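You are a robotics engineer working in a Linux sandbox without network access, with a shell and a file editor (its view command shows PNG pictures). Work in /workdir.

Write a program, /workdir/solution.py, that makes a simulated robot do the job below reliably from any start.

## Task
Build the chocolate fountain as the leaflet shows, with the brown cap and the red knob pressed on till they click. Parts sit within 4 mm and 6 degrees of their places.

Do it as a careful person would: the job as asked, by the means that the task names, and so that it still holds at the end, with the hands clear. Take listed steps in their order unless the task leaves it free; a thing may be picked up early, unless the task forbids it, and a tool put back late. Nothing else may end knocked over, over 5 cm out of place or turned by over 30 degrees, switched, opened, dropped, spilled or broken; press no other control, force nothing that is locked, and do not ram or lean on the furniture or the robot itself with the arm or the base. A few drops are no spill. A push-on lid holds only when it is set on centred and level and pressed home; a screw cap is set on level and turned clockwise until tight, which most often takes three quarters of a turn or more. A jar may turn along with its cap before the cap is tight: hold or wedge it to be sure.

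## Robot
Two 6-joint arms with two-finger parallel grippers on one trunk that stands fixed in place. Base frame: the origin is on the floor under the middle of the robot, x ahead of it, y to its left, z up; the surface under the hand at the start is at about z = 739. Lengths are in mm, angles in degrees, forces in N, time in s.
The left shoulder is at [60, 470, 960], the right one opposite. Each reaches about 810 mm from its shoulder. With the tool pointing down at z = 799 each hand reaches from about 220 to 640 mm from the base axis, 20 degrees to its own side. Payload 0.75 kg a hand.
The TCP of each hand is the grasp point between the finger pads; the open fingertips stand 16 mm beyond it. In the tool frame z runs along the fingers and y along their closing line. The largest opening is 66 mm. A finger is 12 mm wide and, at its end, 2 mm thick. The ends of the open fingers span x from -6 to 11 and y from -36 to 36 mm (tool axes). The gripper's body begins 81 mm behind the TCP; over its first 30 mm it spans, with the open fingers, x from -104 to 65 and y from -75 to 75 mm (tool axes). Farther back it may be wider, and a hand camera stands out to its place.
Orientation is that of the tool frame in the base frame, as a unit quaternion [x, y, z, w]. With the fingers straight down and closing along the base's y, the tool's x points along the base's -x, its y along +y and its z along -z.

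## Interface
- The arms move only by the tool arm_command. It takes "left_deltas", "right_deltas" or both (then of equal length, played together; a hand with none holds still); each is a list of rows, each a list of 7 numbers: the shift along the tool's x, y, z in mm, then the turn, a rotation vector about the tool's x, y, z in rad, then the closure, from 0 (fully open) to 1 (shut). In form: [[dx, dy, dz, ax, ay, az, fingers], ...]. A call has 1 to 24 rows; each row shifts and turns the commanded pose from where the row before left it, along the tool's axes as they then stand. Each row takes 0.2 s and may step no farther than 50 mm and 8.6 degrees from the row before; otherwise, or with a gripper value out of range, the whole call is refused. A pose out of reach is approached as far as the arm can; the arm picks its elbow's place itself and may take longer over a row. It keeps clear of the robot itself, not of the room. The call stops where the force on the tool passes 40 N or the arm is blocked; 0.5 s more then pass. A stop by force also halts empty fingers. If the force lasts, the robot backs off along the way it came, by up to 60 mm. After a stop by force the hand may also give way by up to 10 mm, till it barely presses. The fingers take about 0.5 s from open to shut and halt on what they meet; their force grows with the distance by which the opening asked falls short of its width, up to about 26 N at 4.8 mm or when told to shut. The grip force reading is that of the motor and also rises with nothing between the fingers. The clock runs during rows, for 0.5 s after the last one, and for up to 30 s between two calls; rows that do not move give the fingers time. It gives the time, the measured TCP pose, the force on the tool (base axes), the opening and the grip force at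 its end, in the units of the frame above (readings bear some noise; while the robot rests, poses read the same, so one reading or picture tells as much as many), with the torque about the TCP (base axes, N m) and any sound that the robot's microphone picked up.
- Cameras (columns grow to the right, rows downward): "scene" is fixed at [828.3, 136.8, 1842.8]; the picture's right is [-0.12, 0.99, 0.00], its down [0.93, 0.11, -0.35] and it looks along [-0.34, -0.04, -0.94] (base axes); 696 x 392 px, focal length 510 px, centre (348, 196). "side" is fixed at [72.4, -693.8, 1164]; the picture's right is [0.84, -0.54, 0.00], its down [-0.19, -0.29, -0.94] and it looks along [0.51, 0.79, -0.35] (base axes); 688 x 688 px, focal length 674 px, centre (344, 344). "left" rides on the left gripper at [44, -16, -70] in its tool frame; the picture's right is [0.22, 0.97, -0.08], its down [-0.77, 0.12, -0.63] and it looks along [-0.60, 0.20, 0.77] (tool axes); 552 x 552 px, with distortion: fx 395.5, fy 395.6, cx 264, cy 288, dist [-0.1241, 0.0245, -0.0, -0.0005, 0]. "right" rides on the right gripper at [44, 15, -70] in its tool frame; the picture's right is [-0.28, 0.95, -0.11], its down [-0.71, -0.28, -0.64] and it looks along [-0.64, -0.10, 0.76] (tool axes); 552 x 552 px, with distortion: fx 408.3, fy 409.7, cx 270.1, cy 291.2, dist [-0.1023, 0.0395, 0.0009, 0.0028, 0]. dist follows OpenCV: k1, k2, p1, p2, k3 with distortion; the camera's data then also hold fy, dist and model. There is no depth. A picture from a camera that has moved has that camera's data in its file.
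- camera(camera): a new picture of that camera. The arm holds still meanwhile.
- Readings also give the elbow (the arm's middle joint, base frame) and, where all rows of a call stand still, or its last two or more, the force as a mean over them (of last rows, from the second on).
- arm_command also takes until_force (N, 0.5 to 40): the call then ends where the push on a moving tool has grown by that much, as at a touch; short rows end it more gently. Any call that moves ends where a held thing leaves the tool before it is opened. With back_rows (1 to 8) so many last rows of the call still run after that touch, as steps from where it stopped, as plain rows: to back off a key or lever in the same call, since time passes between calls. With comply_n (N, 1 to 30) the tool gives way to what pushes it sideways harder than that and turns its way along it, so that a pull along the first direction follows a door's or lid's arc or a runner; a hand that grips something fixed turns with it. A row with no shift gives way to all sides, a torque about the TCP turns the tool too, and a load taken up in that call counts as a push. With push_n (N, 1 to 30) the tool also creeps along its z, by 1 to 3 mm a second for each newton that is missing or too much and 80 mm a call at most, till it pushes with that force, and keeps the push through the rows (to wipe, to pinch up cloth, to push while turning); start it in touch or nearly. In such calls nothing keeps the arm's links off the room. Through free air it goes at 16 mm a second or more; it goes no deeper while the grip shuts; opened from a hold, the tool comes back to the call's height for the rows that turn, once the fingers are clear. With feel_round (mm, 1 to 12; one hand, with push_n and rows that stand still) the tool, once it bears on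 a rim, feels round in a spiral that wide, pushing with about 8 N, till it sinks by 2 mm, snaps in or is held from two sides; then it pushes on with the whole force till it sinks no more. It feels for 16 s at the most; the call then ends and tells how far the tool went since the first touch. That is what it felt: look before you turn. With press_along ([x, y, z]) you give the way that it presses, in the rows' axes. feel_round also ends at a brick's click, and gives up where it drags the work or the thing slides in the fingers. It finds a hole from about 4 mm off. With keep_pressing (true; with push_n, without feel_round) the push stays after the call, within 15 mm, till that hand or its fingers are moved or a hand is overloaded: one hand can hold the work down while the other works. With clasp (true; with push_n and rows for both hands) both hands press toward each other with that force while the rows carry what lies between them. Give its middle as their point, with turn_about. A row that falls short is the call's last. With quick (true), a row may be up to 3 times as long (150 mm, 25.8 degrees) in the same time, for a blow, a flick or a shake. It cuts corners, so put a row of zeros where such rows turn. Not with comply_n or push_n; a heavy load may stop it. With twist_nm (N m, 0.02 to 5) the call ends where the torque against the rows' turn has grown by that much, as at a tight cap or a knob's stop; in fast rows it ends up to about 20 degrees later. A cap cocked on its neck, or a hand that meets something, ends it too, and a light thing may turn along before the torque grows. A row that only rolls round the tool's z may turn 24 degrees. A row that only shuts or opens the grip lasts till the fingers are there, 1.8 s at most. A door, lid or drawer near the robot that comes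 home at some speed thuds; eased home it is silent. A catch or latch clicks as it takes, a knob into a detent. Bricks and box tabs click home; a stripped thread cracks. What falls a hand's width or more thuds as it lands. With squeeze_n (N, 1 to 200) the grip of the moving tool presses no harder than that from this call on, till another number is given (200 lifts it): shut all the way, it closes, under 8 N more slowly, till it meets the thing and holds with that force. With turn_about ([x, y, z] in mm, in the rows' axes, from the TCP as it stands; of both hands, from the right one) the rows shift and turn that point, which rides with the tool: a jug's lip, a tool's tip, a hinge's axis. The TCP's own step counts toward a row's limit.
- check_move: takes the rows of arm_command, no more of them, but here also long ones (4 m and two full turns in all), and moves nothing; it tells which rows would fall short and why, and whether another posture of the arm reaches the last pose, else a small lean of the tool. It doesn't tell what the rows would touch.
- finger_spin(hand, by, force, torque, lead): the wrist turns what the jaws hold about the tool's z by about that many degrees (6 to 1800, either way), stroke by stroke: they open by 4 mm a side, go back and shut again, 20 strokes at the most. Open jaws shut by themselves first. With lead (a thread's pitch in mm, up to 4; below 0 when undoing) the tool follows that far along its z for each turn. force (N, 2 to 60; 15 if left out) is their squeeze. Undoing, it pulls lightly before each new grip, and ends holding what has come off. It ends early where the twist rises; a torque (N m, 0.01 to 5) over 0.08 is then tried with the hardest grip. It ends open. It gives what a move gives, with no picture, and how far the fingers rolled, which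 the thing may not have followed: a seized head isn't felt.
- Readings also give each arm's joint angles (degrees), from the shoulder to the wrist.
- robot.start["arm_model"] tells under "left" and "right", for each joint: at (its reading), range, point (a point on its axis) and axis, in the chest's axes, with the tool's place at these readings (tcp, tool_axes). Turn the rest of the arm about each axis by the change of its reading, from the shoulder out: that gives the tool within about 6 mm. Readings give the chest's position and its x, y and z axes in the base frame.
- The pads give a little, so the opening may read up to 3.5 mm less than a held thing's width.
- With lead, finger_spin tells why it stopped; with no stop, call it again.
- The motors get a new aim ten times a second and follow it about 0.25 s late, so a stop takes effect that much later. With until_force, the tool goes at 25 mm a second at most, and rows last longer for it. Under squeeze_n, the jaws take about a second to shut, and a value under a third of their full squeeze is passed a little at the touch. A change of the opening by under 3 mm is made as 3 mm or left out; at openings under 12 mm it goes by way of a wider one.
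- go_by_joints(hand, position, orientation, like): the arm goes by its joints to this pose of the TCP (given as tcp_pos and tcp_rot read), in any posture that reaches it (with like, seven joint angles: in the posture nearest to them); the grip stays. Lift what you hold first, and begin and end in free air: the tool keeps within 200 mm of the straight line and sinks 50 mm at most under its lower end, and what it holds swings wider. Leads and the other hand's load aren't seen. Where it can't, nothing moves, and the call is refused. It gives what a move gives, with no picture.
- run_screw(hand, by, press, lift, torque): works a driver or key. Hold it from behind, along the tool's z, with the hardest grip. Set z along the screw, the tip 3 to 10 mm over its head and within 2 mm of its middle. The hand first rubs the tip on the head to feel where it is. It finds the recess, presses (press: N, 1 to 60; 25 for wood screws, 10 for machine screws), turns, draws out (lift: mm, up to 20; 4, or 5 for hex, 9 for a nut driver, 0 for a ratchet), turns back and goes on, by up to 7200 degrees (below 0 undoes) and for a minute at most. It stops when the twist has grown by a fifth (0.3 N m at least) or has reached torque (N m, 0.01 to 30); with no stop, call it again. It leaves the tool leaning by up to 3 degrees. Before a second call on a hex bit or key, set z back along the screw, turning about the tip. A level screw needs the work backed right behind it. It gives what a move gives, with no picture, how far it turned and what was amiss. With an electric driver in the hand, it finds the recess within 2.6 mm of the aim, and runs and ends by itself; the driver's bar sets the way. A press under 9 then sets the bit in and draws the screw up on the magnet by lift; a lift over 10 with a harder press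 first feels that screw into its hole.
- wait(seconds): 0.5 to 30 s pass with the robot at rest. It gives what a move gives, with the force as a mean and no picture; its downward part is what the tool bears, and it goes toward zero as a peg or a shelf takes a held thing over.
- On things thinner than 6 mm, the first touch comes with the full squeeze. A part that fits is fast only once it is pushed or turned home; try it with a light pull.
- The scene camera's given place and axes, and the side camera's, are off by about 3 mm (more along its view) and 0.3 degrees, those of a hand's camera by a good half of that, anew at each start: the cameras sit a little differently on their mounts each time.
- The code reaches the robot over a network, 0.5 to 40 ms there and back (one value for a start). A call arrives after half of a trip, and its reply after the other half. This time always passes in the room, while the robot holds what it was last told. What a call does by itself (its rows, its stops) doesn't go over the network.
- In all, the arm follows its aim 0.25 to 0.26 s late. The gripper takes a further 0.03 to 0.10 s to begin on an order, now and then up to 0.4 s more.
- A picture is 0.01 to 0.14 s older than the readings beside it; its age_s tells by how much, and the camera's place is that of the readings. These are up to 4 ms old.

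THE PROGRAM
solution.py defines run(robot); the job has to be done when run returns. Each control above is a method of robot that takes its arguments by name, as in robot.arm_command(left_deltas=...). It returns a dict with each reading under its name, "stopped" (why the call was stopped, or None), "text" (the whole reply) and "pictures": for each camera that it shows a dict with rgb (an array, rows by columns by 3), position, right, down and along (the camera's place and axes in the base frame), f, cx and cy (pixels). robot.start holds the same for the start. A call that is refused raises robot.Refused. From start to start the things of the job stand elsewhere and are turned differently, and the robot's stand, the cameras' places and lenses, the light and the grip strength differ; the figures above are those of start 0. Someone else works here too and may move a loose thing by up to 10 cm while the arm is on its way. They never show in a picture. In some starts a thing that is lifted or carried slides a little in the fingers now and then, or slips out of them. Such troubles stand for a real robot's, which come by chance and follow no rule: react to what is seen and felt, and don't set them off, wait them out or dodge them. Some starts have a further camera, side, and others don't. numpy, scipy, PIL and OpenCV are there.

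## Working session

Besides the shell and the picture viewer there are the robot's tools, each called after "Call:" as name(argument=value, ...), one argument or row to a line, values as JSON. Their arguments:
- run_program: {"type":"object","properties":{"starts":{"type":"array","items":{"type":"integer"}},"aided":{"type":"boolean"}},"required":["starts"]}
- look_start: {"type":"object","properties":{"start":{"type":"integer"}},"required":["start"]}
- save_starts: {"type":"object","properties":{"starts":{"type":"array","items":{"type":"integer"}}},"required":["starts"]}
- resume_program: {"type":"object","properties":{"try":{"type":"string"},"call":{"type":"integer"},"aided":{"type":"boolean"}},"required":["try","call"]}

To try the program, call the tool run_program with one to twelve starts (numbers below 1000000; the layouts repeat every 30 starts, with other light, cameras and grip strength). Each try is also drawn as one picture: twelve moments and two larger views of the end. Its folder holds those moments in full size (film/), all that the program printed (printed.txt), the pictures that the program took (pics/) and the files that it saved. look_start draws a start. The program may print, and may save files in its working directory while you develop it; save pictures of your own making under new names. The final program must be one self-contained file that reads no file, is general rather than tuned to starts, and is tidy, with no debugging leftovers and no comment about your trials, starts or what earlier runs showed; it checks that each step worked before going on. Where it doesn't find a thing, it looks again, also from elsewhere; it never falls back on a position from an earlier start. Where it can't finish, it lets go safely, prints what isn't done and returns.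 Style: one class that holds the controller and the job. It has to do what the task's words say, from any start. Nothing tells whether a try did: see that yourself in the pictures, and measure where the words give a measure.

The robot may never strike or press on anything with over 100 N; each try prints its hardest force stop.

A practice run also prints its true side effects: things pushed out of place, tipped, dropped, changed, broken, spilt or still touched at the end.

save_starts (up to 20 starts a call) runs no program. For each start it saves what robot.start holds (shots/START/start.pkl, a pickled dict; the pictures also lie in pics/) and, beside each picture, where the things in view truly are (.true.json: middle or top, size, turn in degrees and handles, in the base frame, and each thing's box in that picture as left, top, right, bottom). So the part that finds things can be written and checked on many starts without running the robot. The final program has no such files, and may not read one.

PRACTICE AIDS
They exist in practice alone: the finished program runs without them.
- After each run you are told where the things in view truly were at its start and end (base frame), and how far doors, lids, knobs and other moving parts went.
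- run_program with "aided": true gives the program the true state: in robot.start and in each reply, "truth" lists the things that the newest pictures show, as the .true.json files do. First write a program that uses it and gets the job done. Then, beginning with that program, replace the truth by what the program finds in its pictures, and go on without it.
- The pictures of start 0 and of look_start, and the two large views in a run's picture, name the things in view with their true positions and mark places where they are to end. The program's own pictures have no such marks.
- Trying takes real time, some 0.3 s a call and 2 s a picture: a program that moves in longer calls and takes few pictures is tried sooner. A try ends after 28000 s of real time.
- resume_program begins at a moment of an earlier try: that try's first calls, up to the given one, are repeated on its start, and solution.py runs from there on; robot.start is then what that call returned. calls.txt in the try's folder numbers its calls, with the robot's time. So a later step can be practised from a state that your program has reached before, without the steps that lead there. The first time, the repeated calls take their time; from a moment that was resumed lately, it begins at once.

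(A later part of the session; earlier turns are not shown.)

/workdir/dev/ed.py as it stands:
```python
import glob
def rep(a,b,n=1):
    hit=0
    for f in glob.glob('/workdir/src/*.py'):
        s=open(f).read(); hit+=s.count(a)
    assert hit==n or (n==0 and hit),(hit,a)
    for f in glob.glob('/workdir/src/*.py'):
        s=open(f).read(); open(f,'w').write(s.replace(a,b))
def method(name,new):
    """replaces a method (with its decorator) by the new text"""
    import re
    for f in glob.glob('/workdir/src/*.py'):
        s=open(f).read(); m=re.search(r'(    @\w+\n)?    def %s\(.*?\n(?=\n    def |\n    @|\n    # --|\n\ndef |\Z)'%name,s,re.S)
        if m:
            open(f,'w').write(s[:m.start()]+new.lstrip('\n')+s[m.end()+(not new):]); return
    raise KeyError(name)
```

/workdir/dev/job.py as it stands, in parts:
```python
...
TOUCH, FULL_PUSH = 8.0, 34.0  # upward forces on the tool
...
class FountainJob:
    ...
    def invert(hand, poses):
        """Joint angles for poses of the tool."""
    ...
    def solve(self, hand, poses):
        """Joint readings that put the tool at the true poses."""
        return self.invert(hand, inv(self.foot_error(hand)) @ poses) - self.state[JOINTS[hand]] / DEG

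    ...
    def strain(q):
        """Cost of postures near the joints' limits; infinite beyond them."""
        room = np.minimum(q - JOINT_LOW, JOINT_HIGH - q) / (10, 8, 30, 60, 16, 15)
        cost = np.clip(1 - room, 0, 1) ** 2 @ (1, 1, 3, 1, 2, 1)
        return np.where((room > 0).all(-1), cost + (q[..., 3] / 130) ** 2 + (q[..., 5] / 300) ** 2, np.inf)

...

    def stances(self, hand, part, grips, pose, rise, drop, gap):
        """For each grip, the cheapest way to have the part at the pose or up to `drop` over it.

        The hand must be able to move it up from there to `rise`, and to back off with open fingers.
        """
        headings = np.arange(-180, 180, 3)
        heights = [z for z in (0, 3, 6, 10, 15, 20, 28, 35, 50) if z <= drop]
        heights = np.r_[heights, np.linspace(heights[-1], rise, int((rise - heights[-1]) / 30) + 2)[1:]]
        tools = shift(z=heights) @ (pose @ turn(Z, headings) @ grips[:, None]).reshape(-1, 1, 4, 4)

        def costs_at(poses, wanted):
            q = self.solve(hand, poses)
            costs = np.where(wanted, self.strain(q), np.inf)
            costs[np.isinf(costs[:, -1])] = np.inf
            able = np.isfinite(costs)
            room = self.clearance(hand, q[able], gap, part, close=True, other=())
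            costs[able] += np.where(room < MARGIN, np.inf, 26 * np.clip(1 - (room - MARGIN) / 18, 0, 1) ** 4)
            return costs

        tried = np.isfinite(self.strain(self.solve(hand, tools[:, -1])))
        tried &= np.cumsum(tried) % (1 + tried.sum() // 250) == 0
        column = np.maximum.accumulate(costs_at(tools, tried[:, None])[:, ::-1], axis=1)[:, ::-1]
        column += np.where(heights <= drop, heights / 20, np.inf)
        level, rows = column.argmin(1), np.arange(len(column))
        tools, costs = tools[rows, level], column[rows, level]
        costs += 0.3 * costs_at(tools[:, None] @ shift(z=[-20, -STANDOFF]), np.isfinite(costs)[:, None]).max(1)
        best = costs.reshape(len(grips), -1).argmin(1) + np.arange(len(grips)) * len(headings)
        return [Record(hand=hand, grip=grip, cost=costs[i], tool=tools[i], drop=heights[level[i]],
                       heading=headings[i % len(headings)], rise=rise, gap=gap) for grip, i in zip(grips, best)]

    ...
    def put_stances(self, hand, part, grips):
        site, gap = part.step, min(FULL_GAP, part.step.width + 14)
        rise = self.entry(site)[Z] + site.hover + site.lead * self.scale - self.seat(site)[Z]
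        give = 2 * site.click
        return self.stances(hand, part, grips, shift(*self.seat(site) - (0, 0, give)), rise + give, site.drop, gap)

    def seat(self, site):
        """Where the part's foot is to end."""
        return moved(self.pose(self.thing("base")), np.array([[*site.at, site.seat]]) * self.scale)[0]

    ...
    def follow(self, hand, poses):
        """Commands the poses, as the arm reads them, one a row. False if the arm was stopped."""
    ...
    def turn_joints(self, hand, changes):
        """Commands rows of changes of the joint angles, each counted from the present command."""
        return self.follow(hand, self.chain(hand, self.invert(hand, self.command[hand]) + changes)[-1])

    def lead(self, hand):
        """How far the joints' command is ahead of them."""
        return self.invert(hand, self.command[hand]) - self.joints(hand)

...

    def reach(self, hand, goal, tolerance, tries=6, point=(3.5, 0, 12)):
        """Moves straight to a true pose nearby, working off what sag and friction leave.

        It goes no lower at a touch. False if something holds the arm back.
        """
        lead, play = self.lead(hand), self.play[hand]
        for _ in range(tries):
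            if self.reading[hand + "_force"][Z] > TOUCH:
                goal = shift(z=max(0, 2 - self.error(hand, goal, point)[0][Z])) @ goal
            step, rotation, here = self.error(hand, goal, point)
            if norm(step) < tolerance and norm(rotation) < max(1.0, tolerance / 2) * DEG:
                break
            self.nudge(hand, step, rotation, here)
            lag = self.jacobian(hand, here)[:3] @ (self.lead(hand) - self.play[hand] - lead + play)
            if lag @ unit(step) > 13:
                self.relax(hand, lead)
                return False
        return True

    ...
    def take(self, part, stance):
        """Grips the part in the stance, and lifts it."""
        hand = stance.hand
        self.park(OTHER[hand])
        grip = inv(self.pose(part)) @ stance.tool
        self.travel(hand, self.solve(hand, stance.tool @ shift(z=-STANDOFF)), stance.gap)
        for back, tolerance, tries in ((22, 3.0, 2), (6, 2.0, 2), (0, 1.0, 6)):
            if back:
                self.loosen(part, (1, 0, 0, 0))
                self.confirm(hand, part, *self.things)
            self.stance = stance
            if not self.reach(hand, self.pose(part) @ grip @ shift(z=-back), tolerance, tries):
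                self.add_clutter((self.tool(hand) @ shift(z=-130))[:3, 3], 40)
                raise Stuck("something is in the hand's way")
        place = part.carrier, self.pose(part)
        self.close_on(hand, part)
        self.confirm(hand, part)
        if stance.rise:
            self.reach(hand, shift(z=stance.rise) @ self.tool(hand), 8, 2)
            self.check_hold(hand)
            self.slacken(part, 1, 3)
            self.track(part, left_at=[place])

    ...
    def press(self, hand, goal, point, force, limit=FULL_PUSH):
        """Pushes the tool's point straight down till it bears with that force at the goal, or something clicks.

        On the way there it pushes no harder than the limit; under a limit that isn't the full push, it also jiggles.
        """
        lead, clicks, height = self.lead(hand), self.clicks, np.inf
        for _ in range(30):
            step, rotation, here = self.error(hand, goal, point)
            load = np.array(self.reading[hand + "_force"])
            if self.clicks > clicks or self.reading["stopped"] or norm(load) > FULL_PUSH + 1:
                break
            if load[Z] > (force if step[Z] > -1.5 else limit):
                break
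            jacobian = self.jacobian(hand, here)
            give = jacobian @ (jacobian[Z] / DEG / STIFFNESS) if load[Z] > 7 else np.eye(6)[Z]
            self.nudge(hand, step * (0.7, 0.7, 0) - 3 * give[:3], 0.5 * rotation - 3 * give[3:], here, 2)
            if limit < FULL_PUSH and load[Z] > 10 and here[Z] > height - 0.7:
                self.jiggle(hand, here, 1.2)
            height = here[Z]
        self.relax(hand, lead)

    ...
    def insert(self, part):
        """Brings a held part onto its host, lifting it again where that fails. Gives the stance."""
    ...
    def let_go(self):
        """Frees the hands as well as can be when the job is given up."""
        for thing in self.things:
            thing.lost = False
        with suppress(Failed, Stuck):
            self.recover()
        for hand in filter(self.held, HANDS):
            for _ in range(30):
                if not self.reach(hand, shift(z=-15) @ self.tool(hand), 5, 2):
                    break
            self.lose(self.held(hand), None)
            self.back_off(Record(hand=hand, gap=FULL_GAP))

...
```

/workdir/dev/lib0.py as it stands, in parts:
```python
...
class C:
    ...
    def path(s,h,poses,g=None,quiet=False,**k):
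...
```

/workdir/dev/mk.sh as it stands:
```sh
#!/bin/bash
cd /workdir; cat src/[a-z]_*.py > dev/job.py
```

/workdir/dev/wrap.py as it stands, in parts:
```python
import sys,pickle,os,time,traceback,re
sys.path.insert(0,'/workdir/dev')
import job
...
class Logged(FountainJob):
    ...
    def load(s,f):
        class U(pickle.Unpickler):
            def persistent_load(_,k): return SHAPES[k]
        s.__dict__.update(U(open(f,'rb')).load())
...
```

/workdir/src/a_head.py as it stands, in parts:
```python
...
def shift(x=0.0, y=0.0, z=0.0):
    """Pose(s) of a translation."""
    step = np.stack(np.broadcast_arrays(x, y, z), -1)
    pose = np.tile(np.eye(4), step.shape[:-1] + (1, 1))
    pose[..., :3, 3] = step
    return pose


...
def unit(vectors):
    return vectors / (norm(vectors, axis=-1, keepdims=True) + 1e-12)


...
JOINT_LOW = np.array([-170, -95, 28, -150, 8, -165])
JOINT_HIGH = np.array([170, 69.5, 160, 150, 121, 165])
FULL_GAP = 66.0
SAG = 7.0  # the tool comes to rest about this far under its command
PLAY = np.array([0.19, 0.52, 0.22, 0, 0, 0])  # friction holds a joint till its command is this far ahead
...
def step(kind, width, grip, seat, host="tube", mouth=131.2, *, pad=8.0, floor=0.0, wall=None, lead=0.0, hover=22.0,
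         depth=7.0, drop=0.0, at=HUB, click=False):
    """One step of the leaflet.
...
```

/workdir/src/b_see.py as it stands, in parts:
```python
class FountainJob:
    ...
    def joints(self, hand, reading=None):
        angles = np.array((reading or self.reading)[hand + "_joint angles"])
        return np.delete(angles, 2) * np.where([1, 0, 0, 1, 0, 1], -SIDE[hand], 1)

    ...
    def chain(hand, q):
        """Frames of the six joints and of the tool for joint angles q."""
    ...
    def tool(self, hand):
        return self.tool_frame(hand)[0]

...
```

Call:
run_program(
  starts=[26,29,1,2,8,16,20,27],
  aided=true,
)

```text
start 26: the program ran to its end; ended at 1305 s after 1048 calls; force stops 0; side effects: none; picture: runs/034_start26/film.png
truly, at the start (base frame, mm): fountain base middle [526.0, -97.0, 785.0], turned 118.0 degrees; fountain basin middle [469.0, 137.0, 758.0], turned -169.0 degrees; shaft seal middle [563.0, 359.0, 746.0], turned -72.0 degrees; tower tube middle [734.0, 241.0, 806.0], turned 121.0 degrees; long spacer middle [752.0, 358.0, 758.0], turned -174.0 degrees; large tier middle [590.0, -302.0, 755.0], turned -94.0 degrees; short spacer middle [397.0, 17.0, 754.0], turned -43.0 degrees; medium tier middle [418.0, -318.0, 755.0], turned -107.0 degrees; short spacer middle [630.0, 272.0, 754.0], turned 92.0 degrees; small tier middle [506.0, -462.0, 755.0], turned -106.0 degrees; tower crown middle [363.0, -491.0, 754.0], turned 127.0 degrees; white auger middle [665.0, 116.0, 830.0], turned 6.0 degrees; auger guide middle [426.0, 329.0, 756.0], turned 68.0 degrees; skewer cup middle [705.0, -492.0, 775.0], turned 120.0 degrees; auger cap middle [391.0, -135.0, 752.0], turned 6.0 degrees; switch knob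 middle [346.0, -193.0, 750.0], turned 49.0 degrees
truly, at the end (base frame, mm): fountain base middle [526.0, -97.0, 785.0], turned 118.0 degrees; fountain basin middle [547.0, -136.0, 818.0], turned -176.0 degrees; shaft seal middle [546.0, -137.0, 811.0], turned -137.0 degrees; tower tube middle [546.0, -137.0, 880.0], turned 114.0 degrees; long spacer middle [546.0, -137.0, 836.0], turned -158.0 degrees; large tier middle [546.0, -137.0, 851.0], turned -75.0 degrees; short spacer middle [547.0, -138.0, 913.0], turned -60.0 degrees; medium tier middle [546.0, -137.0, 887.0], turned -49.0 degrees; short spacer middle [546.0, -137.0, 877.0], turned 23.0 degrees; small tier middle [547.0, -138.0, 924.0], turned -52.0 degrees; tower crown middle [547.0, -137.0, 950.0], turned -101.0 degrees; white auger middle [547.0, -137.0, 898.0], turned -48.0 degrees; auger guide middle [547.0, -137.0, 953.0], turned 29.0 degrees; skewer cup middle [462.0, -42.0, 784.0], turned 145.0 degrees; auger cap middle [547.0, -137.0, 982.0], turned 22.0 degrees; switch knob middle [523.0, -9.0, 773.0], turned 20.0 degrees
The seal: it is not between the fingers.
The short spacer: the short spacer is not where it was.

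start 29: the program ran to its end; ended at 1267 s after 1042 calls; force stops 0; side effects: none; picture: runs/034_start29/film.png
truly, at the start (base frame, mm): fountain base middle [447.0, 129.0, 776.0], turned 5.0 degrees; fountain basin middle [340.0, 348.0, 747.0], turned -68.0 degrees; shaft seal middle [253.0, 474.0, 735.0], turned 9.0 degrees; tower tube middle [444.0, 484.0, 798.0], turned 71.0 degrees; long spacer middle [586.0, 469.0, 747.0], turned -13.0 degrees; large tier middle [341.0, -101.0, 745.0], turned -98.0 degrees; short spacer middle [565.0, -169.0, 743.0], turned -153.0 degrees; medium tier middle [521.0, -89.0, 745.0], turned -99.0 degrees; short spacer middle [246.0, 645.0, 743.0], turned 82.0 degrees; small tier middle [416.0, -255.0, 745.0], turned 119.0 degrees; tower crown middle [516.0, 254.0, 743.0], turned 101.0 degrees; white auger middle [497.0, 342.0, 823.0], turned 55.0 degrees; auger guide middle [287.0, 157.0, 745.0], turned -31.0 degrees; skewer cup middle [663.0, -187.0, 765.0], turned -7.0 degrees; auger cap middle [300.0, 50.0, 741.0], turned 67.0 degrees; switch knob middle [292.0, 98.0, 739.0], turned 126.0 degrees
truly, at the end (base frame, mm): fountain base middle [426.0, 156.0, 776.0], turned -3.0 degrees; fountain basin middle [379.0, 158.0, 811.0], turned -65.0 degrees; shaft seal middle [379.0, 159.0, 803.0], turned -63.0 degrees; tower tube middle [379.0, 159.0, 875.0], turned 23.0 degrees; large tier middle [380.0, 159.0, 845.0], turned -100.0 degrees; short spacer middle [379.0, 159.0, 872.0], turned -164.0 degrees; medium tier middle [380.0, 159.0, 883.0], turned -122.0 degrees; short spacer middle [379.0, 158.0, 910.0], turned 26.0 degrees; small tier middle [379.0, 159.0, 922.0], turned 39.0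 degrees; tower crown middle [379.0, 158.0, 949.0], turned -25.0 degrees; auger guide middle [379.0, 159.0, 952.0], turned -20.0 degrees; skewer cup middle [511.0, 187.0, 775.0], turned 146.0 degrees; auger cap middle [379.0, 158.0, 982.0], turned -50.0 degrees; switch knob middle [508.0, 113.0, 763.0], turned 145.0 degrees; auger holder middle [496.0, 343.0, 760.0], turned -89.0 degrees; egg basket middle [406.0, 763.0, 778.0], turned -89.0 degrees
The knob: it is not where it was.

start 1: the program ran to its end; ended at 1237 s after 1009 calls; force stops 1, the hardest at 40 N; side effects: none; picture: runs/034_start1/film.png
truly, at the start (base frame, mm): fountain base middle [552.0, -27.0, 788.0], turned 66.0 degrees; fountain basin middle [410.0, 216.0, 761.0], turned -94.0 degrees; shaft seal middle [422.0, 456.0, 750.0], turned -169.0 degrees; tower tube middle [579.0, 386.0, 809.0], turned 10.0 degrees; long spacer middle [651.0, -344.0, 761.0], turned -170.0 degrees; large tier middle [453.0, -306.0, 759.0], turned -93.0 degrees; short spacer middle [685.0, 518.0, 757.0], turned -29.0 degrees; medium tier middle [596.0, -222.0, 759.0], turned -90.0 degrees; short spacer middle [358.0, -18.0, 757.0], turned -22.0 degrees; small tier middle [443.0, -421.0, 759.0], turned 102.0 degrees; tower crown middle [375.0, -149.0, 757.0], turned 92.0 degrees; white auger middle [692.0, 198.0, 833.0], turned 120.0 degrees; auger guide middle [587.0, 268.0, 759.0], turned -26.0 degrees; skewer cup middle [786.0, -341.0, 778.0], turned 37.0 degrees; auger cap middle [322.0, -151.0, 755.0], turned -131.0 degrees; switch knob middle [415.0, 357.0, 753.0], turned 81.0 degrees
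truly, at the end (base frame, mm): fountain base middle [551.0, -26.0, 788.0], turned 66.0 degrees; fountain basin middle [534.0, -68.0, 821.0], turned 4.0 degrees; shaft seal middle [533.0, -67.0, 814.0], turned 32.0 degrees; tower tube middle [533.0, -67.0, 882.0], turned -118.0 degrees; large tier middle [532.0, -66.0, 854.0], turned 4.0 degrees; short spacer middle [533.0, -66.0, 915.0], turned -140.0 degrees; medium tier middle [534.0, -66.0, 889.0], turned -84.0 degrees; short spacer middle [534.0, -66.0, 879.0], turned -46.0 degrees; small tier middle [534.0, -66.0, 925.0], turned -108.0 degrees; tower crown middle [533.0, -66.0, 951.0], turned -163.0 degrees; white auger middle [533.0, -66.0, 901.0], turned 137.0 degrees; auger guide middle [534.0, -66.0, 955.0], turned -129.0 degrees; skewer cup middle [554.0, 59.0, 788.0], turned 137.0 degrees; auger cap middle [533.0, -66.0, 983.0], turned -30.0 degrees; switch knob middle [618.0, 31.0, 776.0], turned -136.0 degrees; basket rack middle [366.0, 692.0, 770.0], turned -69.0 degrees
The knob: it can't be set in as it is held.

start 2: the program ran to its end; ended at 1076 s after 888 calls; force stops 0; side effects: none; picture: runs/034_start2/film.png
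truly, at the start (base frame, mm): fountain base middle [463.0, -12.0, 788.0], turned -180.0 degrees; fountain basin middle [417.0, 218.0, 761.0], turned -169.0 degrees; shaft seal middle [278.0, 436.0, 749.0], turned 39.0 degrees; tower tube middle [573.0, 245.0, 809.0], turned 10.0 degrees; long spacer middle [409.0, 426.0, 761.0], turned -147.0 degrees; large tier middle [456.0, -260.0, 758.0], turned -110.0 degrees; short spacer middle [588.0, 442.0, 756.0], turned -38.0 degrees; medium tier middle [391.0, -410.0, 758.0], turned 159.0 degrees; short spacer middle [665.0, 243.0, 756.0], turned -117.0 degrees; small tier middle [667.0, -382.0, 758.0], turned -42.0 degrees; tower crown middle [690.0, -492.0, 757.0], turned 53.0 degrees; white auger middle [559.0, 159.0, 834.0], turned 103.0 degrees; auger guide middle [290.0, -114.0, 759.0], turned -15.0 degrees; skewer cup middle [597.0, -217.0, 778.0], turned 22.0 degrees; auger cap middle [315.0, 9.0, 754.0], turned -1.0 degrees; switch knob middle [309.0, -172.0, 752.0], turned 27.0 degrees
truly, at the end (base frame, mm): fountain base middle [463.0, -12.0, 788.0], turned -180.0 degrees; fountain basin middle [508.0, -13.0, 822.0], turned 118.0 degrees; shaft seal middle [508.0, -12.0, 814.0], turned -129.0 degrees; tower tube middle [508.0, -13.0, 884.0], turned 12.0 degrees; long spacer middle [509.0, -13.0, 840.0], turned 47.0 degrees; large tier middle [508.0, -13.0, 855.0], turned 176.0 degrees; short spacer middle [507.0, -12.0, 881.0], turned 166.0 degrees; medium tier middle [507.0, -12.0, 891.0], turned 94.0 degrees; short spacer middle [508.0, -12.0, 917.0], turned -113.0 degrees; small tier middle [507.0, -12.0, 929.0], turned -19.0 degrees; tower crown middle [507.0, -12.0, 955.0], turned 88.0 degrees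; white auger middle [508.0, -12.0, 903.0], turned 150.0 degrees; auger guide middle [508.0, -12.0, 958.0], turned 59.0 degrees; skewer cup middle [382.0, -45.0, 787.0], turned 51.0 degrees; auger cap middle [508.0, -12.0, 987.0], turned 0.0 degrees; switch knob middle [382.0, 25.0, 776.0], turned -42.0 degrees
The short spacer: the short spacer is not where it was.

start 8: the program ran to its end; ended at 1081 s after 892 calls; force stops 0; side effects: none; picture: runs/034_start8/film.png
truly, at the start (base frame, mm): fountain base middle [473.0, -53.0, 790.0], turned -99.0 degrees; fountain basin middle [407.0, 236.0, 763.0], turned -101.0 degrees; shaft seal middle [578.0, 338.0, 751.0], turned 60.0 degrees; tower tube middle [516.0, 476.0, 811.0], turned 117.0 degrees; long spacer middle [560.0, 244.0, 763.0], turned 99.0 degrees; large tier middle [408.0, -280.0, 760.0], turned -87.0 degrees; short spacer middle [552.0, 181.0, 758.0], turned -83.0 degrees; medium tier middle [556.0, -281.0, 760.0], turned -170.0 degrees; short spacer middle [342.0, -402.0, 758.0], turned 134.0 degrees; small tier middle [569.0, -456.0, 760.0], turned -113.0 degrees; tower crown middle [737.0, 215.0, 759.0], turned -99.0 degrees; white auger middle [634.0, 158.0, 835.0], turned 57.0 degrees; auger guide middle [361.0, 38.0, 761.0], turned -47.0 degrees; skewer cup middle [659.0, -376.0, 780.0], turned -178.0 degrees; auger cap middle [305.0, -224.0, 756.0], turned -81.0 degrees; switch knob middle [320.0, -29.0, 755.0], turned -58.0 degrees
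truly, at the end (base frame, mm): fountain base middle [473.0, -53.0, 790.0], turned -99.0 degrees; fountain basin middle [480.0, -9.0, 823.0], turned -157.0 degrees; shaft seal middle [480.0, -8.0, 816.0], turned 26.0 degrees; tower tube middle [480.0, -9.0, 885.0], turned 36.0 degrees; long spacer middle [480.0, -9.0, 841.0], turned 26.0 degrees; large tier middle [480.0, -8.0, 856.0], turned 18.0 degrees; short spacer middle [481.0, -9.0, 882.0], turned -102.0 degrees; medium tier middle [481.0, -9.0, 892.0], turned -101.0 degrees; short spacer middle [481.0, -9.0, 918.0], turned -77.0 degrees; small tier middle [481.0, -9.0, 929.0], turned -38.0 degrees; tower crown middle [480.0, -9.0, 955.0], turned -51.0 degrees; white auger middle [479.0, -9.0, 903.0], turned 14.0 degrees; auger guide middle [479.0, -9.0, 958.0], turned 3.0 degrees; skewer cup middle [493.0, -136.0, 789.0], turned -139.0 degrees; auger cap middle [479.0, -9.0, 987.0], turned -176.0 degrees; switch knob middle [424.0, -127.0, 778.0], turned -68.0 degrees
The medium tier: the medium tier is not where it was.

start 16: the program ran to its end; ended at 1118 s after 922 calls; force stops 0; side effects: none; picture: runs/034_start16/film.png
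truly, at the start (base frame, mm): fountain base middle [571.0, -44.0, 778.0], turned -94.0 degrees; fountain basin middle [385.0, 276.0, 750.0], turned -102.0 degrees; shaft seal middle [666.0, 307.0, 738.0], turned 8.0 degrees; tower tube middle [731.0, 331.0, 800.0], turned -82.0 degrees; long spacer middle [376.0, 466.0, 750.0], turned 124.0 degrees; large tier middle [500.0, -242.0, 747.0], turned -76.0 degrees; short spacer middle [646.0, 459.0, 746.0], turned 130.0 degrees; medium tier middle [373.0, -226.0, 747.0], turned 171.0 degrees; short spacer middle [354.0, -338.0, 746.0], turned 85.0 degrees; small tier middle [479.0, -400.0, 747.0], turned -24.0 degrees; tower crown middle [520.0, 474.0, 746.0], turned -55.0 degrees; white auger middle [554.0, 286.0, 825.0], turned -32.0 degrees; auger guide middle [407.0, 37.0, 748.0], turned 111.0 degrees; skewer cup middle [687.0, -295.0, 768.0], turned -82.0 degrees; auger cap middle [302.0, -3.0, 744.0], turned -57.0 degrees; switch knob middle [533.0, 190.0, 742.0], turned -156.0 degrees
truly, at the end (base frame, mm): fountain base middle [571.0, -44.0, 778.0], turned -94.0 degrees; fountain basin middle [574.0, 2.0, 812.0], turned 153.0 degrees; long spacer middle [574.0, 4.0, 831.0], turned -11.0 degrees; large tier middle [574.0, 3.0, 846.0], turned 40.0 degrees; short spacer middle [574.0, 2.0, 910.0], turned 40.0 degrees; medium tier middle [575.0, 3.0, 884.0], turned -100.0 degrees; short spacer middle [575.0, 2.0, 873.0], turned 1.0 degrees; small tier middle [574.0, 3.0, 922.0], turned 101.0 degrees; tower crown middle [574.0, 3.0, 949.0], turned -164.0 degrees; white auger middle [574.0, 2.0, 895.0], turned 49.0 degrees; auger guide middle [573.0, 3.0, 951.0], turned 166.0 degrees; skewer cup middle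 [600.0, -128.0, 777.0], turned -70.0 degrees; auger cap middle [574.0, 3.0, 981.0], turned 53.0 degrees; switch knob middle [527.0, -124.0, 765.0], turned -168.0 degrees; auger holder middle [554.0, 286.0, 763.0], turned -82.0 degrees; basket rack middle [416.0, 743.0, 758.0], turned -91.0 degrees

start 20: the program ran to its end; ended at 1168 s after 951 calls; force stops 0; side effects: none; picture: runs/034_start20/film.png
truly, at the start (base frame, mm): fountain base middle [483.0, 70.0, 777.0], turned -92.0 degrees; fountain basin middle [444.0, 336.0, 748.0], turned -22.0 degrees; shaft seal middle [340.0, 414.0, 736.0], turned 178.0 degrees; tower tube middle [489.0, 543.0, 799.0], turned -96.0 degrees; long spacer middle [367.0, 512.0, 748.0], turned 31.0 degrees; large tier middle [375.0, -161.0, 746.0], turned -180.0 degrees; short spacer middle [524.0, 478.0, 744.0], turned 79.0 degrees; medium tier middle [448.0, -274.0, 746.0], turned -87.0 degrees; short spacer middle [749.0, 369.0, 744.0], turned 61.0 degrees; small tier middle [508.0, -121.0, 746.0], turned 73.0 degrees; tower crown middle [618.0, 104.0, 744.0], turned -120.0 degrees; white auger middle [641.0, 294.0, 824.0], turned 5.0 degrees; auger guide middle [340.0, -327.0, 746.0], turned -89.0 degrees; skewer cup middle [626.0, -268.0, 766.0], turned 137.0 degrees; auger cap middle [340.0, 117.0, 742.0], turned 150.0 degrees; switch knob middle [344.0, 227.0, 740.0], turned 18.0 degrees
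truly, at the end (base frame, mm): fountain base middle [483.0, 70.0, 777.0], turned -92.0 degrees; fountain basin middle [485.0, 116.0, 811.0], turned -32.0 degrees; shaft seal middle [484.0, 117.0, 804.0], turned -146.0 degrees; tower tube middle [484.0, 117.0, 876.0], turned -141.0 degrees; long spacer middle [485.0, 117.0, 830.0], turned 2.0 degrees; large tier middle [485.0, 117.0, 846.0], turned 148.0 degrees; short spacer middle [486.0, 117.0, 872.0], turned 43.0 degrees; medium tier middle [485.0, 117.0, 883.0], turned 43.0 degrees; short spacer middle [485.0, 117.0, 910.0], turned -15.0 degrees; small tier middle [485.0, 117.0, 921.0], turned 15.0 degrees; tower crown middle [484.0, 117.0, 949.0], turned -94.0 degrees; white auger middle [484.0, 117.0, 895.0], turned -23.0 degrees; auger guide middle [483.0, 117.0, 952.0], turned -171.0 degrees; skewer cup middle [513.0, -14.0, 776.0], turned 155.0 degrees; auger cap middle [484.0, 117.0, 983.0], turned 119.0 degrees; switch knob middle [440.0, -12.0, 764.0], turned 156.0 degrees
The basin: it is not where it was.
The cup: it is not between the fingers.

start 27: the program ran to its end; ended at 1132 s after 939 calls; force stops 0; side effects: none; picture: runs/034_start27/film.png
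truly, at the start (base frame, mm): fountain base middle [402.0, -50.0, 783.0], turned 164.0 degrees; fountain basin middle [353.0, 181.0, 755.0], turned 81.0 degrees; shaft seal middle [492.0, 213.0, 743.0], turned -151.0 degrees; tower tube middle [551.0, 142.0, 804.0], turned 176.0 degrees; long spacer middle [427.0, -418.0, 755.0], turned 75.0 degrees; large tier middle [347.0, -301.0, 752.0], turned -91.0 degrees; short spacer middle [553.0, -109.0, 750.0], turned -147.0 degrees; medium tier middle [653.0, -368.0, 752.0], turned 50.0 degrees; short spacer middle [377.0, 431.0, 750.0], turned 7.0 degrees; small tier middle [512.0, -266.0, 752.0], turned -93.0 degrees; tower crown middle [596.0, 270.0, 751.0], turned -57.0 degrees; white auger middle [577.0, 352.0, 829.0], turned -154.0 degrees; auger guide middle [460.0, 137.0, 753.0], turned 160.0 degrees; skewer cup middle [515.0, -387.0, 772.0], turned -165.0 degrees; auger cap middle [561.0, -30.0, 748.0], turned -42.0 degrees; switch knob middle [261.0, -200.0, 746.0], turned -21.0 degrees
truly, at the end (base frame, mm): fountain base middle [374.0, -75.0, 783.0], turned 159.0 degrees; fountain basin middle [418.0, -92.0, 817.0], turned 137.0 degrees; shaft seal middle [418.0, -92.0, 809.0], turned -114.0 degrees; tower tube middle [418.0, -92.0, 880.0], turned 170.0 degrees; long spacer middle [418.0, -92.0, 835.0], turned 112.0 degrees; large tier middle [417.0, -92.0, 851.0], turned -83.0 degrees; short spacer middle [418.0, -93.0, 877.0], turned -79.0 degrees; medium tier middle [417.0, -93.0, 888.0], turned 82.0 degrees; short spacer middle [417.0, -92.0, 914.0], turned -168.0 degrees; small tier middle [417.0, -92.0, 926.0], turned -63.0 degrees; tower crown middle [417.0, -92.0, 952.0], turned -174.0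 degrees; white auger middle [418.0, -92.0, 899.0], turned -125.0 degrees; auger guide middle [417.0, -92.0, 955.0], turned -120.0 degrees; skewer cup middle [286.0, -75.0, 782.0], turned -130.0 degrees; auger cap middle [417.0, -92.0, 985.0], turned -34.0 degrees; switch knob middle [312.0, -9.0, 770.0], turned 103.0 degrees
```

```bash
cd /workdir; python3 dev/sum.py 034 | cut -c1-1100; cat dev/lg.py
```

```text
034_start1: |bas@42JJJJb |sea@95J?P drift@138JJbP <181 MOVED shaft seal [534. -67. 828.] [534. -68. 823.] 2> <182 MOVED shaft seal [534. -68. 823.] [534. -68. 817.] 0> HELD@191 set_down@194b....... |cro@595 HELD@638. |gui@705JJJb. |kno@810 <825 put it can't be set in as it is held> set_down@825b |kno@839JP <897 the force on the tool pass>TP(snap) |cup@930 set_down@945bJJb
034_start16:. |sea@87?P drift@127JJbP <170 MOVED shaft seal [576. 3. 824.] [574. 3. 820.] 3> <171 MOVED shaft seal [574. 3. 820.] [574. 2. 811.] 7> HELD@180 set_down@183b |tub@198 HELD@213J........... |kno@841 set_down@856bJJP(snap)
034_start2:. |sea@87?P drift@125 <129 MOVED short spacer [587. 441. 756.] [530. 391. 756.] 0> LOSE @132 short spacer <132 take the short spacer is not where it was> <132 drift the short spacer is not where it was> locate@135 drift@142JJbP <180 MOVED shaft seal [508. -13. 829.] [508. -12. 825.] 1> <181 MOVED shaft seal [508. -12. 825.] [508. -12. 820.] 5> HELD@191 set_down@194b.............
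034_start20: set_down@54b |bas@68 <70 MOVED fountain basin [444. 336. 748.] [465. 283. 748.] 0> LOSE @72 basin it is not <72 take it is not where it was> locate@74. |sea@123?P drift@166JJbP <205 MOVED shaft seal [484. 117. 819.] [484. 117. 814.] 2> <207 MOVED shaft seal [484. 117. 812.] [484. 117. 807.] 2> set_down@220b.. |lartie@344 HELD@357J........ |cup@820 <833 the held thing left the to> LOSE @833 cup it is not  <833 take it is not between the fingers> locate@836..
034_start26:. |sea@91 set_down@109 <112 the held thing left the to> LOSE @112 seal it is not <112 set_down it is not between the fingers> locate@114 |sea@120?P drift@163 <166 MOVED short spacer [397. 17. 754.] [445. 77. 754.] 0> LOSE @168 short spacer <168 take the short spacer is not where it was> <168 drift the short spacer is not where it was> locate@170 drift@178JJbP <217 MOVED shaft seal [ 548. -137. 826.] [ 547. -138. 822.] 3> <219 MOVED shaft seal [ 547. -138. 822.] [ 547. -138. 816.] 1> set_down@234b |tub@249 HELD@263JJ |lonspa@299 set_down@311b. |shospa@446 set_down@458bJ.... |aug@714JJ <765 MOVED tower crown [ 547. -137. 950.] [ 543. -136. 950.] 2>JJb |gui@786 set_down@801b |cap@862P(snap) <905 MOVED white auger [ 548. -137. 898.] [ 547. -137. 902.] 0>. |kno@957 set_down@972bP(snap) HELD@1043
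034_start27: draw_base@42 set_down@82b. |sea@143?P drift@186JJbP <227 MOVED shaft seal [418. -92. 816.] [417. -91. 811.] 2> HELD@243 set_down@246b.............
034_start29: set_down@53b set_down@80b draw_base@92 LOSE @123 knob it is not <123 take it is not where it was> locate@123 set_down@143b. |sea@202?P drift@243JJbP set_down@296b............ |cup@962 set_down@981b
034_start8:. |sea@90?P drift@129JJJbP <170 MOVED shaft seal [480. -9. 830.] [480. -9. 824.] 10> HELD@179 set_down@182b.... |medtie@421 <424 MOVED medium tier [ 556. -281. 760.] [ 516. -249. 760.] 0> LOSE @427 medium tier <427 take the medium tier is not where it was> locate@429........ |kno@832JJJP(snap)
import sys,re
"""compact log: lg.py run [from call] [to call]"""
import glob
f=glob.glob('/workdir/runs/*%s/log.txt'%sys.argv[1].replace(':','_start'))[0]
a=int(sys.argv[2]) if len(sys.argv)>2 else 42; b=int(sys.argv[3]) if len(sys.argv)>3 else 1e9
n=0; out=''; F=''
for l in open(f):
    m=re.search(r'[#@](\d+)',l)
    if m: n=int(m.group(1))
    if n<a or n>b: continue
    l=re.sub(r' +',' ',l.strip()).replace('[ ','[').replace(' ]',']')
    m=re.match(r'aim \[(.*?)\] \[(.*?)\] over entry (\S+) seat (\S+)',l)
    if m: out+=' (%s|%s%s)'%(m.group(3),m.group(1).replace(' ',','),F); F=''; continue
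    m=re.match(r'#\d+ t\d+ \w \d+r \[.*?\] F \[(.*?)\] gap (\S+) (\S+)(.*)',l)
    if m:
        fz=float(m.group(1).split()[2]); F=' F%.0f'%fz if fz>4 else ''
        if m.group(4).strip(): out+=' <#%d gap %s %s %s>'%(n,m.group(2),m.group(3),m.group(4).strip()[:110])
        continue
    if re.match(r'-> (reach|watch|sink|thread|approach) True|THREAD|APPROACH|REACH|TRAVEL|WATCH|SINK|PLAN|-> plan|TRUE hub|LIKELIEST|SEATED',l): continue
    if l.startswith('JIGGLE'): out+=' J'; continue
    if l.startswith('->'): out+=' '+l; continue
    if ' look ' in l:
        l=re.sub(r'base [-\d][^;]*(; |$)','',l); l=re.sub(r' sh\S+','',l).replace(' look ',' ')
        l=re.sub(r' sp[012] su[0-4] \[-?0\.[0-3]? -?0\.[0-3]? -?0\.[0-3]?\] \[-?0\.[0-4]? -?0\.[0-4]?\]','',l)
        if '-v' not in sys.argv: l=re.sub(r' sp\d+ su[0-9] \[.*?\] \[.*?\]','',l); out+=' '+l; continue
    out+='\n'+l
print(out)
```

```bash
cd /workdir; python3 dev/lg.py 034:1 810 930 | cut -c1-900; grep -E "#(88[5-9]|89[0-9]|90[0-2]) t" runs/034_start1/log.txt | cut -c1-150; grep -B6 -A2 "reach False" runs/034_start26/log.txt | cut -c1-130 | tail -22
```

```text
 #810 r: guide 0.85 sp1 su12 [-0.1 0.9 0.7] [0.1 0.]; auger - -> likeliest 0.77 -> seated True
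TRUE cap [0.1 0.7 234.7] tilt 0 yaw 11 est [-0.6 0.9 233.9] tilt 0.6
TRUE cap [0.1 0.7 234.7] tilt 0 yaw 11 est [-0.6 0.9 233.9] tilt 0.6
INSTALL @810 knob
TAKE @810 knob hand=left cost=0.00 drop=0.00 heading=-24 rise=35 gap=56.60 tilt=-38 #813 l: knob 0.89 #816 l: knob 0.94
CLOSE_ON @821 left knob #823 l: knob 0.95 #825 l: knob 0.95
TRUE knob [-210.2 336.4 34.] tilt 0 yaw 15 est [-209.7 336.3 33.4] tilt 0.7
PUT @825 knob
STUCK in put it can't be set in as it is held
STUCK in install it can't be set in as it is held
SET_DOWN @825 knob #827 l: knob 0.97; block - (41.1|-0.4,-4.) (28.9|-1.3,-0.8) (19.1|-2.5,-0.4) (8.9|-1.2,-0.3) (8.9|-1.2,-0.3) (6.3|-0.5,0.1) (4.6|-0.5,0.4) (0.9|-0.4,0.3) (-0.5|-0.4,0.7) (-0.4|-0.2,1.2 F7) -> sink False #839 l: knob 0.94
INSTALL @839 knob
TAKE @839 knob hand=left cost=0.19 drop=0.00 heading=-24 rise=35 gap=56.60 tilt=-38 #841 l: knob 0.94 #844 l: knob 0.94
CLOSE_ON @852 left knob #854 l: knob 0.97 #856 l: knob 0.97
TRUE knob [-271.9 -30.9 32.9] tilt 0 yaw 10 est [-272.7 -30.8 32.6] tilt 0.2
PUT @856 knob #859 l: knob 0.94 #861 r: knob 0.98 #862 l: knob 0.91 (23.6|4.2,0.7) (21.9|-2.8,1.6) (16.5|-0.2,-0.7) (11.5|1.5,-1.8) #866 r: knob 0.91 #867 l: knob 0.78 -> likeliest 0.91 (11.5|1.5,-1.5) (8.6|0.8,-0.7) (5.3|-0.4,-0.1) #870 r: knob 0.89 #871 l: knob 0.91 (5.5|-0.7,-0.4) (2.1|-0.4,-0.4) (0.8|-1.9,1.2) (0.5|-2.,1.6) (-2.2|-0.2,-0.4) #876 r: knob 0.82 #877 l: knob 0.95 (-2.3|-0.4,-0.2) (-2.3|-0.4,-0.2) (-2.2|-0.1,-0.7) (-4.1|-0.2,-0.6) J (-7.2|-0.7,0.3)
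PRESS @881 left [611.5 36.1 779.5] [-2.3 -0.5 19.1] 0 <#887 gap 28.9 32.7 left hand out of reach, approached as far as the arm can: row 5 (row 5: joint 2 at its end (1 is at the should> <#889 gap 28.9 32.7 left hand out of reach, approached as far as the arm can: row 2 (row 2: joint 2 at its end (1 is at the should> <#893 gap 28.9 32.7 left hand out of reach, approached as far as the arm can: row 5 (row 5: joint 2 at its end (1 is at the should> <#894 gap 28.9 32.9 left hand out of reach, approached as far as the arm can: row 4 (row 4: joint 2 at its end (1 is at the should> <#896 gap 28.9 33.0 left hand out of reach, approached as far as the arm can: row 3 (row 3: joint 2 at its end (1 is at the should> <#897 gap 28.9 33.0 stopped in row 5 (left hand): the force on the tool passed its limit at 40 N (the readings are from after the > #903 r:  #904 l:  -> likeliest 0.87 -> seated True
TRUE knob [0.7 -0. 24.7] tilt 0 yaw 16 est [-0.2 0.9 24.] tilt 0.4
TAMP @904 left knob
PRESS @911 left [611.6 33.6 798.1] [-4.5 0. 16.] 34.00 34.00 <#924 gap 0.0 25.1 heard: snap> #929 r:  #930 l:  -> likeliest 0.88 -> seated True
TRUE knob [0.7 -0. 23.7] tilt 0 yaw 14 est [-0.2 0.6 22.7] tilt 0.7
TRUE knob [0.7 -0. 23.7] tilt 0 yaw 14 est [-0.2 0.6 22.7] tilt 0.7
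INSTALL @930 cup
TAKE @930 cup hand=right cost=1.10 drop=0.00 heading=21 rise=35 gap=66.00 tilt=53
   #885 t1072 l 2r [611.7  32.3 785.5] F [-1.8  2.1  9.3] gap 28.9 33.3   
   #886 t1074 l 5r [611.6  32.7 784.9] F [ 3.1 -2.2 11.5] gap 28.9 33.2   
   #887 t1075 l 5r [611.1  32.9 784.9] F [-5.6  4.  11.9] gap 28.9 32.7   left hand out of reach, approached as far as the arm can: row 5 (row 5: join
   #888 t1077 l 5r [610.7  33.3 785. ] F [-3.  -0.9 12. ] gap 28.9 33.2   
   #889 t1078 l 5r [610.7  33.2 785. ] F [ 8.8 -6.4 12.4] gap 28.9 32.7   left hand out of reach, approached as far as the arm can: row 2 (row 2: join
   #890 t1079 l 5r [610.5  33.4 785. ] F [10.  -8.4 12.7] gap 28.9 32.5   
   #891 t1081 l 5r [610.3  33.3 785. ] F [ 15.6 -13.1  14.7] gap 28.9 33.2   
   #892 t1082 l 5r [609.8  33.6 784.4] F [ 16.8 -12.9  13.1] gap 28.9 32.7   
   #893 t1084 l 5r [608.   36.4 782.3] F [ 20.9 -14.8  14. ] gap 28.9 32.7   left hand out of reach, approached as far as the arm can: row 5 (row 5: j
   #894 t1085 l 5r [607.9  36.5 782.3] F [ 6.8 -7.  17.6] gap 28.9 32.9   left hand out of reach, approached as far as the arm can: row 4 (row 4: join
   #895 t1087 l 5r [607.8  36.5 782.1] F [ 23.6 -17.6  16.8] gap 28.9 33.1   
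   #896 t1088 l 5r [607.7  36.6 782.1] F [ 21.  -16.3  18. ] gap 28.9 33.0   left hand out of reach, approached as far as the arm can: row 3 (row 3: j
   #897 t1089 l 5r [607.1  37.2 783.4] F [-6.5  4.8  1.6] gap 28.9 33.0  stopped in row 5 (left hand): the force on the tool passed its limit at 40 N 
   #898 t1091 l 3r [606.7  37.2 783.4] F [ 14.3 -10.6  -4.4] gap 28.9 33.7   
   #899 t1092 l 3r [607.4  37.  783. ] F [ 4.5 -3.2  3.7] gap 28.9 32.8   
   #900 t1093 l 2r [608.9  36.6 783.2] F [ 7.7 -4.2 -1. ] gap 44.7 0.0   
   #901 t1095 l 8r [581.1  76.8 822.7] F [ 7.7 -4.9 -2.9] gap 44.7 0.0   
   #902 t1096 l 4r [591.5  68.7 828.5] F [-7.   3.5  2. ] gap 44.7 0.1   
   #259 t351 l 2r [737.1 257.3 843. ] F [-9.3  1.6  2.9] gap 33.8 27.8   
   #260 look l: base -; tube 0.82 sh0.42 sp12 su0 [ 0.1 -0.7 -0.1] [-0.3  0.3]
  REACH @260 left [730.8 248.5 874.2] 8 2
   #261 t353 l 5r [735.6 258.1 868.1] F [ 9.2 -0.6 -5. ] gap 33.8 27.5   
   #262 t354 l 2r [736.1 258.3 875.1] F [ 7.  -0.9 -4.8] gap 33.8 27.7   
   #263 t355 l 3r [735.1 258.5 866.7] F [-7.1  0.9  1.3] gap 33.8 27.5   
  -> reach False
   #264 look l: base -; tube 0.81 sh0.42 sp5 su1 [-0.  -0.2 -0.2] [-0.1 -0.2]
  TRUE tube [188.9 386.8  23.3] tilt 2 yaw 4 est [184.6 389.8  23.4] tilt 1.5
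--
   #1039 t1290 l 3r [522.6  -2.8 787.5] F [-0.7  0.1  2. ] gap 28.8 28.2   
   #1040 t1291 l 2r [524.9  -3.6 788.2] F [ 1.4 -2.1  0.4] gap 44.6 0.2   
  REACH @1040 left [513.7  22.2 831.9] 10 2
   #1041 t1293 l 7r [510.2  25.7 826.6] F [ 7.6 -6.1 -3.1] gap 44.6 0.1   
   #1042 t1294 l 2r [514.1  21.5 834.8] F [-1.7  0.5 -2.2] gap 44.6 0.1   
   #1043 t1295 l 3r [514.1  23.1 831.9] F [-0.3  1.1  1.1] gap 44.6 0.1   
  -> reach False
  SEATED @1043 knob (right, left)
   #1044 look r: base 0.75 sh0.16 sp0 su0 [ 0. -0. -0.] [ 0. -0.]
```

```bash
cd /workdir; python3 - <<'E'
import pickle
for s in (0,1,26):
    st=pickle.load(open(f'shots/{s}/start.pkl','rb')); m=st['arm_model']['left']; print([j['range'] for j in (m['joints'] if 'joints' in m else m)])
E
grep -h -A3 "^PUT @856" runs/034_start1/log.txt | cut -c1-120; grep -c "out of reach" runs/03[34]*/log.txt | grep -v ":0"; for f in runs/034*/log.txt; do grep -h "snap" $f | sed 's/.*F \[\(.*\)\] gap.*/\1/' | tr '\n' '|'; done
```

```text
PUT @856 knob
  TRAVEL @856 left [ -34.7   63.6   39.4  -19.8   42.9 -141.2] 44.60
   #857 t1042 l 24r [572.9  53.3 934.5] F [-6.9  5.1 -1.4] gap 28.9 32.3   
   #858 t1044 l 9r [606.   31.1 817.3] F [-9.7  6.2  2. ] gap 28.9 33.1   
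runs/034_start1/log.txt:5
-3.5 -3.9 16. |-1.4  0.3 17.5|-5.3  4.9 17.6|-7.7 -6.  14.2| 2.   3.7 16.9| 3.6  7.  21.7|-1.2  0.9 19. | 3.3 -3.1 18.8|-4.7 -3.3 17.3|-3.1  1.1 23.7| 0.   2.1 10.7|-2.2 -3.  20.6|-1.9  2.1 18.7| 5.4 -4.1 19.5|-2.6 -2.9 13.7| 2.5  3.3 17.3|Traceback (most recent call last):
  File "<stdin>", line 3, in <module>
TypeError: string indices must be integers, not 'str'
```

```bash
cd /workdir; python3 - <<'E'
import pickle
for s in (0,26):
    st=pickle.load(open(f'shots/{s}/start.pkl','rb')); m=st['arm_model']['left']; print(m['range'])
E
```

```text
[[-175.0, 175.0], [-104.0, 70.0], [0.0, 0.0], [2.0, 178.0], [-175.0, 175.0], [-105.0, 126.0], [-175.0, 175.0]]
[[-175.0, 175.0], [-104.0, 70.0], [0.0, 0.0], [2.0, 178.0], [-175.0, 175.0], [-105.0, 126.0], [-175.0, 175.0]]
```

```bash
cd /workdir; cat > tmp/e10.py <<'E'
import sys; sys.path.insert(0,'/workdir/dev')
from ed import *
rep('''JOINT_HIGH = np.array([170, 69.5, 160, 150, 121, 165])
''','''JOINT_HIGH = np.array([170, 69.5, 160, 150, 121, 165])
JOINT_END = np.array([175, 70, 178, 175, 126, 175])
''')
rep('''        return self.follow(hand, self.chain(hand, self.invert(hand, self.command[hand]) + changes)[-1])''',
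'''        q = np.minimum(self.invert(hand, self.command[hand]) + changes, JOINT_END - 0.1)
        return self.follow(hand, self.chain(hand, q)[-1])''')
rep('''            if load[Z] > (force if step[Z] > -1.5 else limit):
                break
''','''            at_end = (self.joints(hand) + self.lead(hand) > JOINT_END - 0.2).any()
            if at_end or load[Z] > (force if step[Z] > -1.5 else limit):
                break
''')
rep("def reach(self, hand, goal, tolerance, tries=6, point=(3.5, 0, 12)):","def reach(self, hand, goal, tolerance, tries=6, point=(3.5, 0, 12), warily=False):")
rep("It goes no lower at a touch. False if something holds the arm back.","It goes no lower at a touch. Warily, it gives up and returns False if something holds the arm back.")
rep("if lag @ unit(step) > 13:","if warily and lag @ unit(step) > 16:")
rep("shift(z=-back), tolerance, tries):","shift(z=-back), tolerance, tries, warily=True):")
rep('''                if not self.reach(hand, shift(z=-15) @ self.tool(hand), 5, 2):
                    break
''','''                if self.reading[hand + "_force"][Z] < TOUCH:
                    self.reach(hand, shift(z=-10) @ self.tool(hand), 5, 1)
''')
rep('''    def stances(self, hand, part, grips, pose, rise, drop, gap):''','''    def stances(self, hand, part, grips, pose, rise, drop, gap, press=False):''')
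rep('''        The hand must be able to move it up from there to `rise`, and to back off with open fingers.
''','''        The hand must be able to move it up from there to `rise`, and to back off with open fingers.
        To press, the joints need room for a command that lies well below.
''')
rep('''        best = costs.reshape(len(grips), -1).argmin(1)''','''        costs += press * np.minimum(self.strain(self.solve(hand, shift(z=-20) @ tools)) / 4, 5)
        best = costs.reshape(len(grips), -1).argmin(1)''')
rep('''        give = 2 * site.click
        return self.stances(hand, part, grips, shift(*self.seat(site) - (0, 0, give)), rise + give, site.drop, gap)''',
'''        pose = shift(z=-2 * site.click) @ shift(*self.seat(site))
        return self.stances(hand, part, grips, pose, rise + 2 * site.click, site.drop, gap, site.click)''')
E
python3 tmp/e10.py; dev/mk.sh; python3 dev/lg.py 034:29 92 125 | cut -c1-700;  python3 dev/lg.py 034:26 714 786 | cut -c1-1800; python3 dev/lg.py 034:26 105 120 | cut -c1-500; python3 dev/lg.py 034:20 828 843 | cut -c1-500
```

```text
 #92 l: crown 0.83
DRAW_BASE @92 base [419.3 164.7 729.9]
TAKE @92 base hand=left cost=1.33 gap=56 rise=0 #94 l:  #97 l: 
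CLOSE_ON @102 left base #104 l: 
TRUE base [45.7 4. 0.4] tilt 0 yaw 0 est [45.6 4.3 0.1] tilt 0.1 #120 l: 
TAKE @120 knob hand=right cost=0.25 drop=0.00 heading=45 rise=35 gap=56.60 tilt=15 #123 r: knob BAD 0.30
LOSE @123 knob it is not where it was
STUCK in lose it is not where it was
STUCK in take it is not where it was
LOCATE @123 knob #124 l:  #125 r: 
 #714 r: tube - -> likeliest 0.74 -> seated True
TRUE crown [-0.1 -0.4 200.] tilt 1 yaw 35 est [-0.6 0.5 199.8] tilt 0.6
TRUE crown [-0.1 -0.4 200.] tilt 1 yaw 35 est [-0.6 0.5 199.8] tilt 0.6
INSTALL @714 auger
TAKE @714 auger hand=left cost=1.27 drop=0.00 heading=-84 rise=75 gap=33.70 tilt=90 #718 l: block -; auger - #721 l: block -; auger 0.86
CLOSE_ON @729 left auger #731 l: auger - #733 l: auger -
TRUE auger [117.4 261.1 76.1] tilt 0 yaw 32 est [114.6 262.9 76.8] tilt 0.6
PUT @733 auger #735 l: auger -; tube - #737 r: auger 0.74; tube 0.90 #738 l: auger -; tube - (41.7|-1.6,-7.2) (43.3|-4.,-3.1) (33.8|1.9,1.) (26.0|1.3,0.7) (22.9|-1.,0.1) (16.2|-0.4,-0.3) (14.4|-1.2,-0.3) (16.3|-2.,0.6) (12.4|0.4,0.6) #747 r: auger 0.65; tube 0.86 #748 l: auger -; tube - #750 r: auger 0.68 sp1 su20 [-2.1 -2.2 -0.1] [-0.4 0.3]; tube - #751 l: auger -; tube - (12.3|0.1,3.2 F5) (6.2|1.4,-0.7) #753 r: auger 0.72; tube - #754 l: auger -; tube - (6.2|1.4,-0.2) (7.1|-1.2,1.1) (7.3|-0.9,1.8) J (4.2|0.3,0.6) (-2.9|1.3,0.5) (-2.9|0.8,0.3) (-1.4|-0.9,0.1) J (-6.5|-0.9,0.1) #764 r: auger 0.78; tube - #765 l: auger -; tube - (-6.9|-1.5,1.1) (-6.9|-1.5,1.1)
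MOVED tower crown [547. -137. 950.] [543. -136. 950.] 2 (-20.0|5.2,-2.8) (-24.5|2.7,-1.3) (-31.0|2.4,0.2) (-37.2|0.7,1.5) (-44.9|1.5,1.2) (-50.6|1.3,0.8) (-58.8|2.1,0.4) (-63.4|0.9,1.3) (-67.1|1.1,1.9) (-75.9|2.7,-0.3) (-76.5|0.,0.6) J (-75.8|-1.4,0.3) J (-76.5|-0.3,0.9) -> sink False #785 r: tube 0.78 #786 l: tube - -> likeliest 0.85 -> seated True
TRUE auger [0.9 0.7 75.1] tilt 0 yaw 14 est [0. 0.8 75.8] tilt 0.1
TRUE auger [0.9 0.7 75.1] tilt 0 yaw 14 est [0. 0.8 75.8] tilt 0.1
INSTALL @786 guide
TAKE @786 guide hand=left cost=0.09 drop=0.00 heading=15 rise=35 gap=44.20 tilt=15

CLOSE_ON @105 left seal #107 l: seal 0.87 #109 l: seal 0.86
TRUE seal [14.2 505.2 28.9] tilt 1 yaw 19 est [9. 505.9 29.4] tilt 0.6
SET_DOWN @109 seal [410. 100. 739.9] #111 l: seal 0.85; block - (30.2|2.1,-1.4) <#112 gap 0.0 22.5 stopped in row 1 (left hand): the held thing left the tool; the commanded pose is now the measured one stopped>
LOSE @112 seal it is not between the fingers
STUCK in lose it is not between the fingers
STUCK in sink it is not between the fingers
STUCK in set_down it is not between the fingers
STUCK in install it is not between the fingers
LOCATE @114 seal #115 l:  #116 r:  #118 l:  #120 l:  -> likeliest 0.87
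INSTALL @120 seal
TAKE @120 seal hand=right cost=0.23 drop=0.00 heading=66 rise=35 gap=35 tilt=30

CLOSE_ON @830 right cup #832 r: cup 0.83 <#833 gap 0.0 19.4 stopped in row 5 (right hand): the held thing left the tool; the commanded pose is now the measured one stoppe>
LOSE @833 cup it is not between the fingers
STUCK in lose it is not between the fingers
STUCK in take it is not between the fingers
STUCK in install it is not between the fingers
LOCATE @836 cup #837 l:  #838 r:  #840 r:  #842 r:  -> likeliest 0.82
INSTALL @842 cup
TAKE @842 cup hand=right cost=0.00 drop=0.00 heading=21 rise=35 gap=66.00 tilt=30
```

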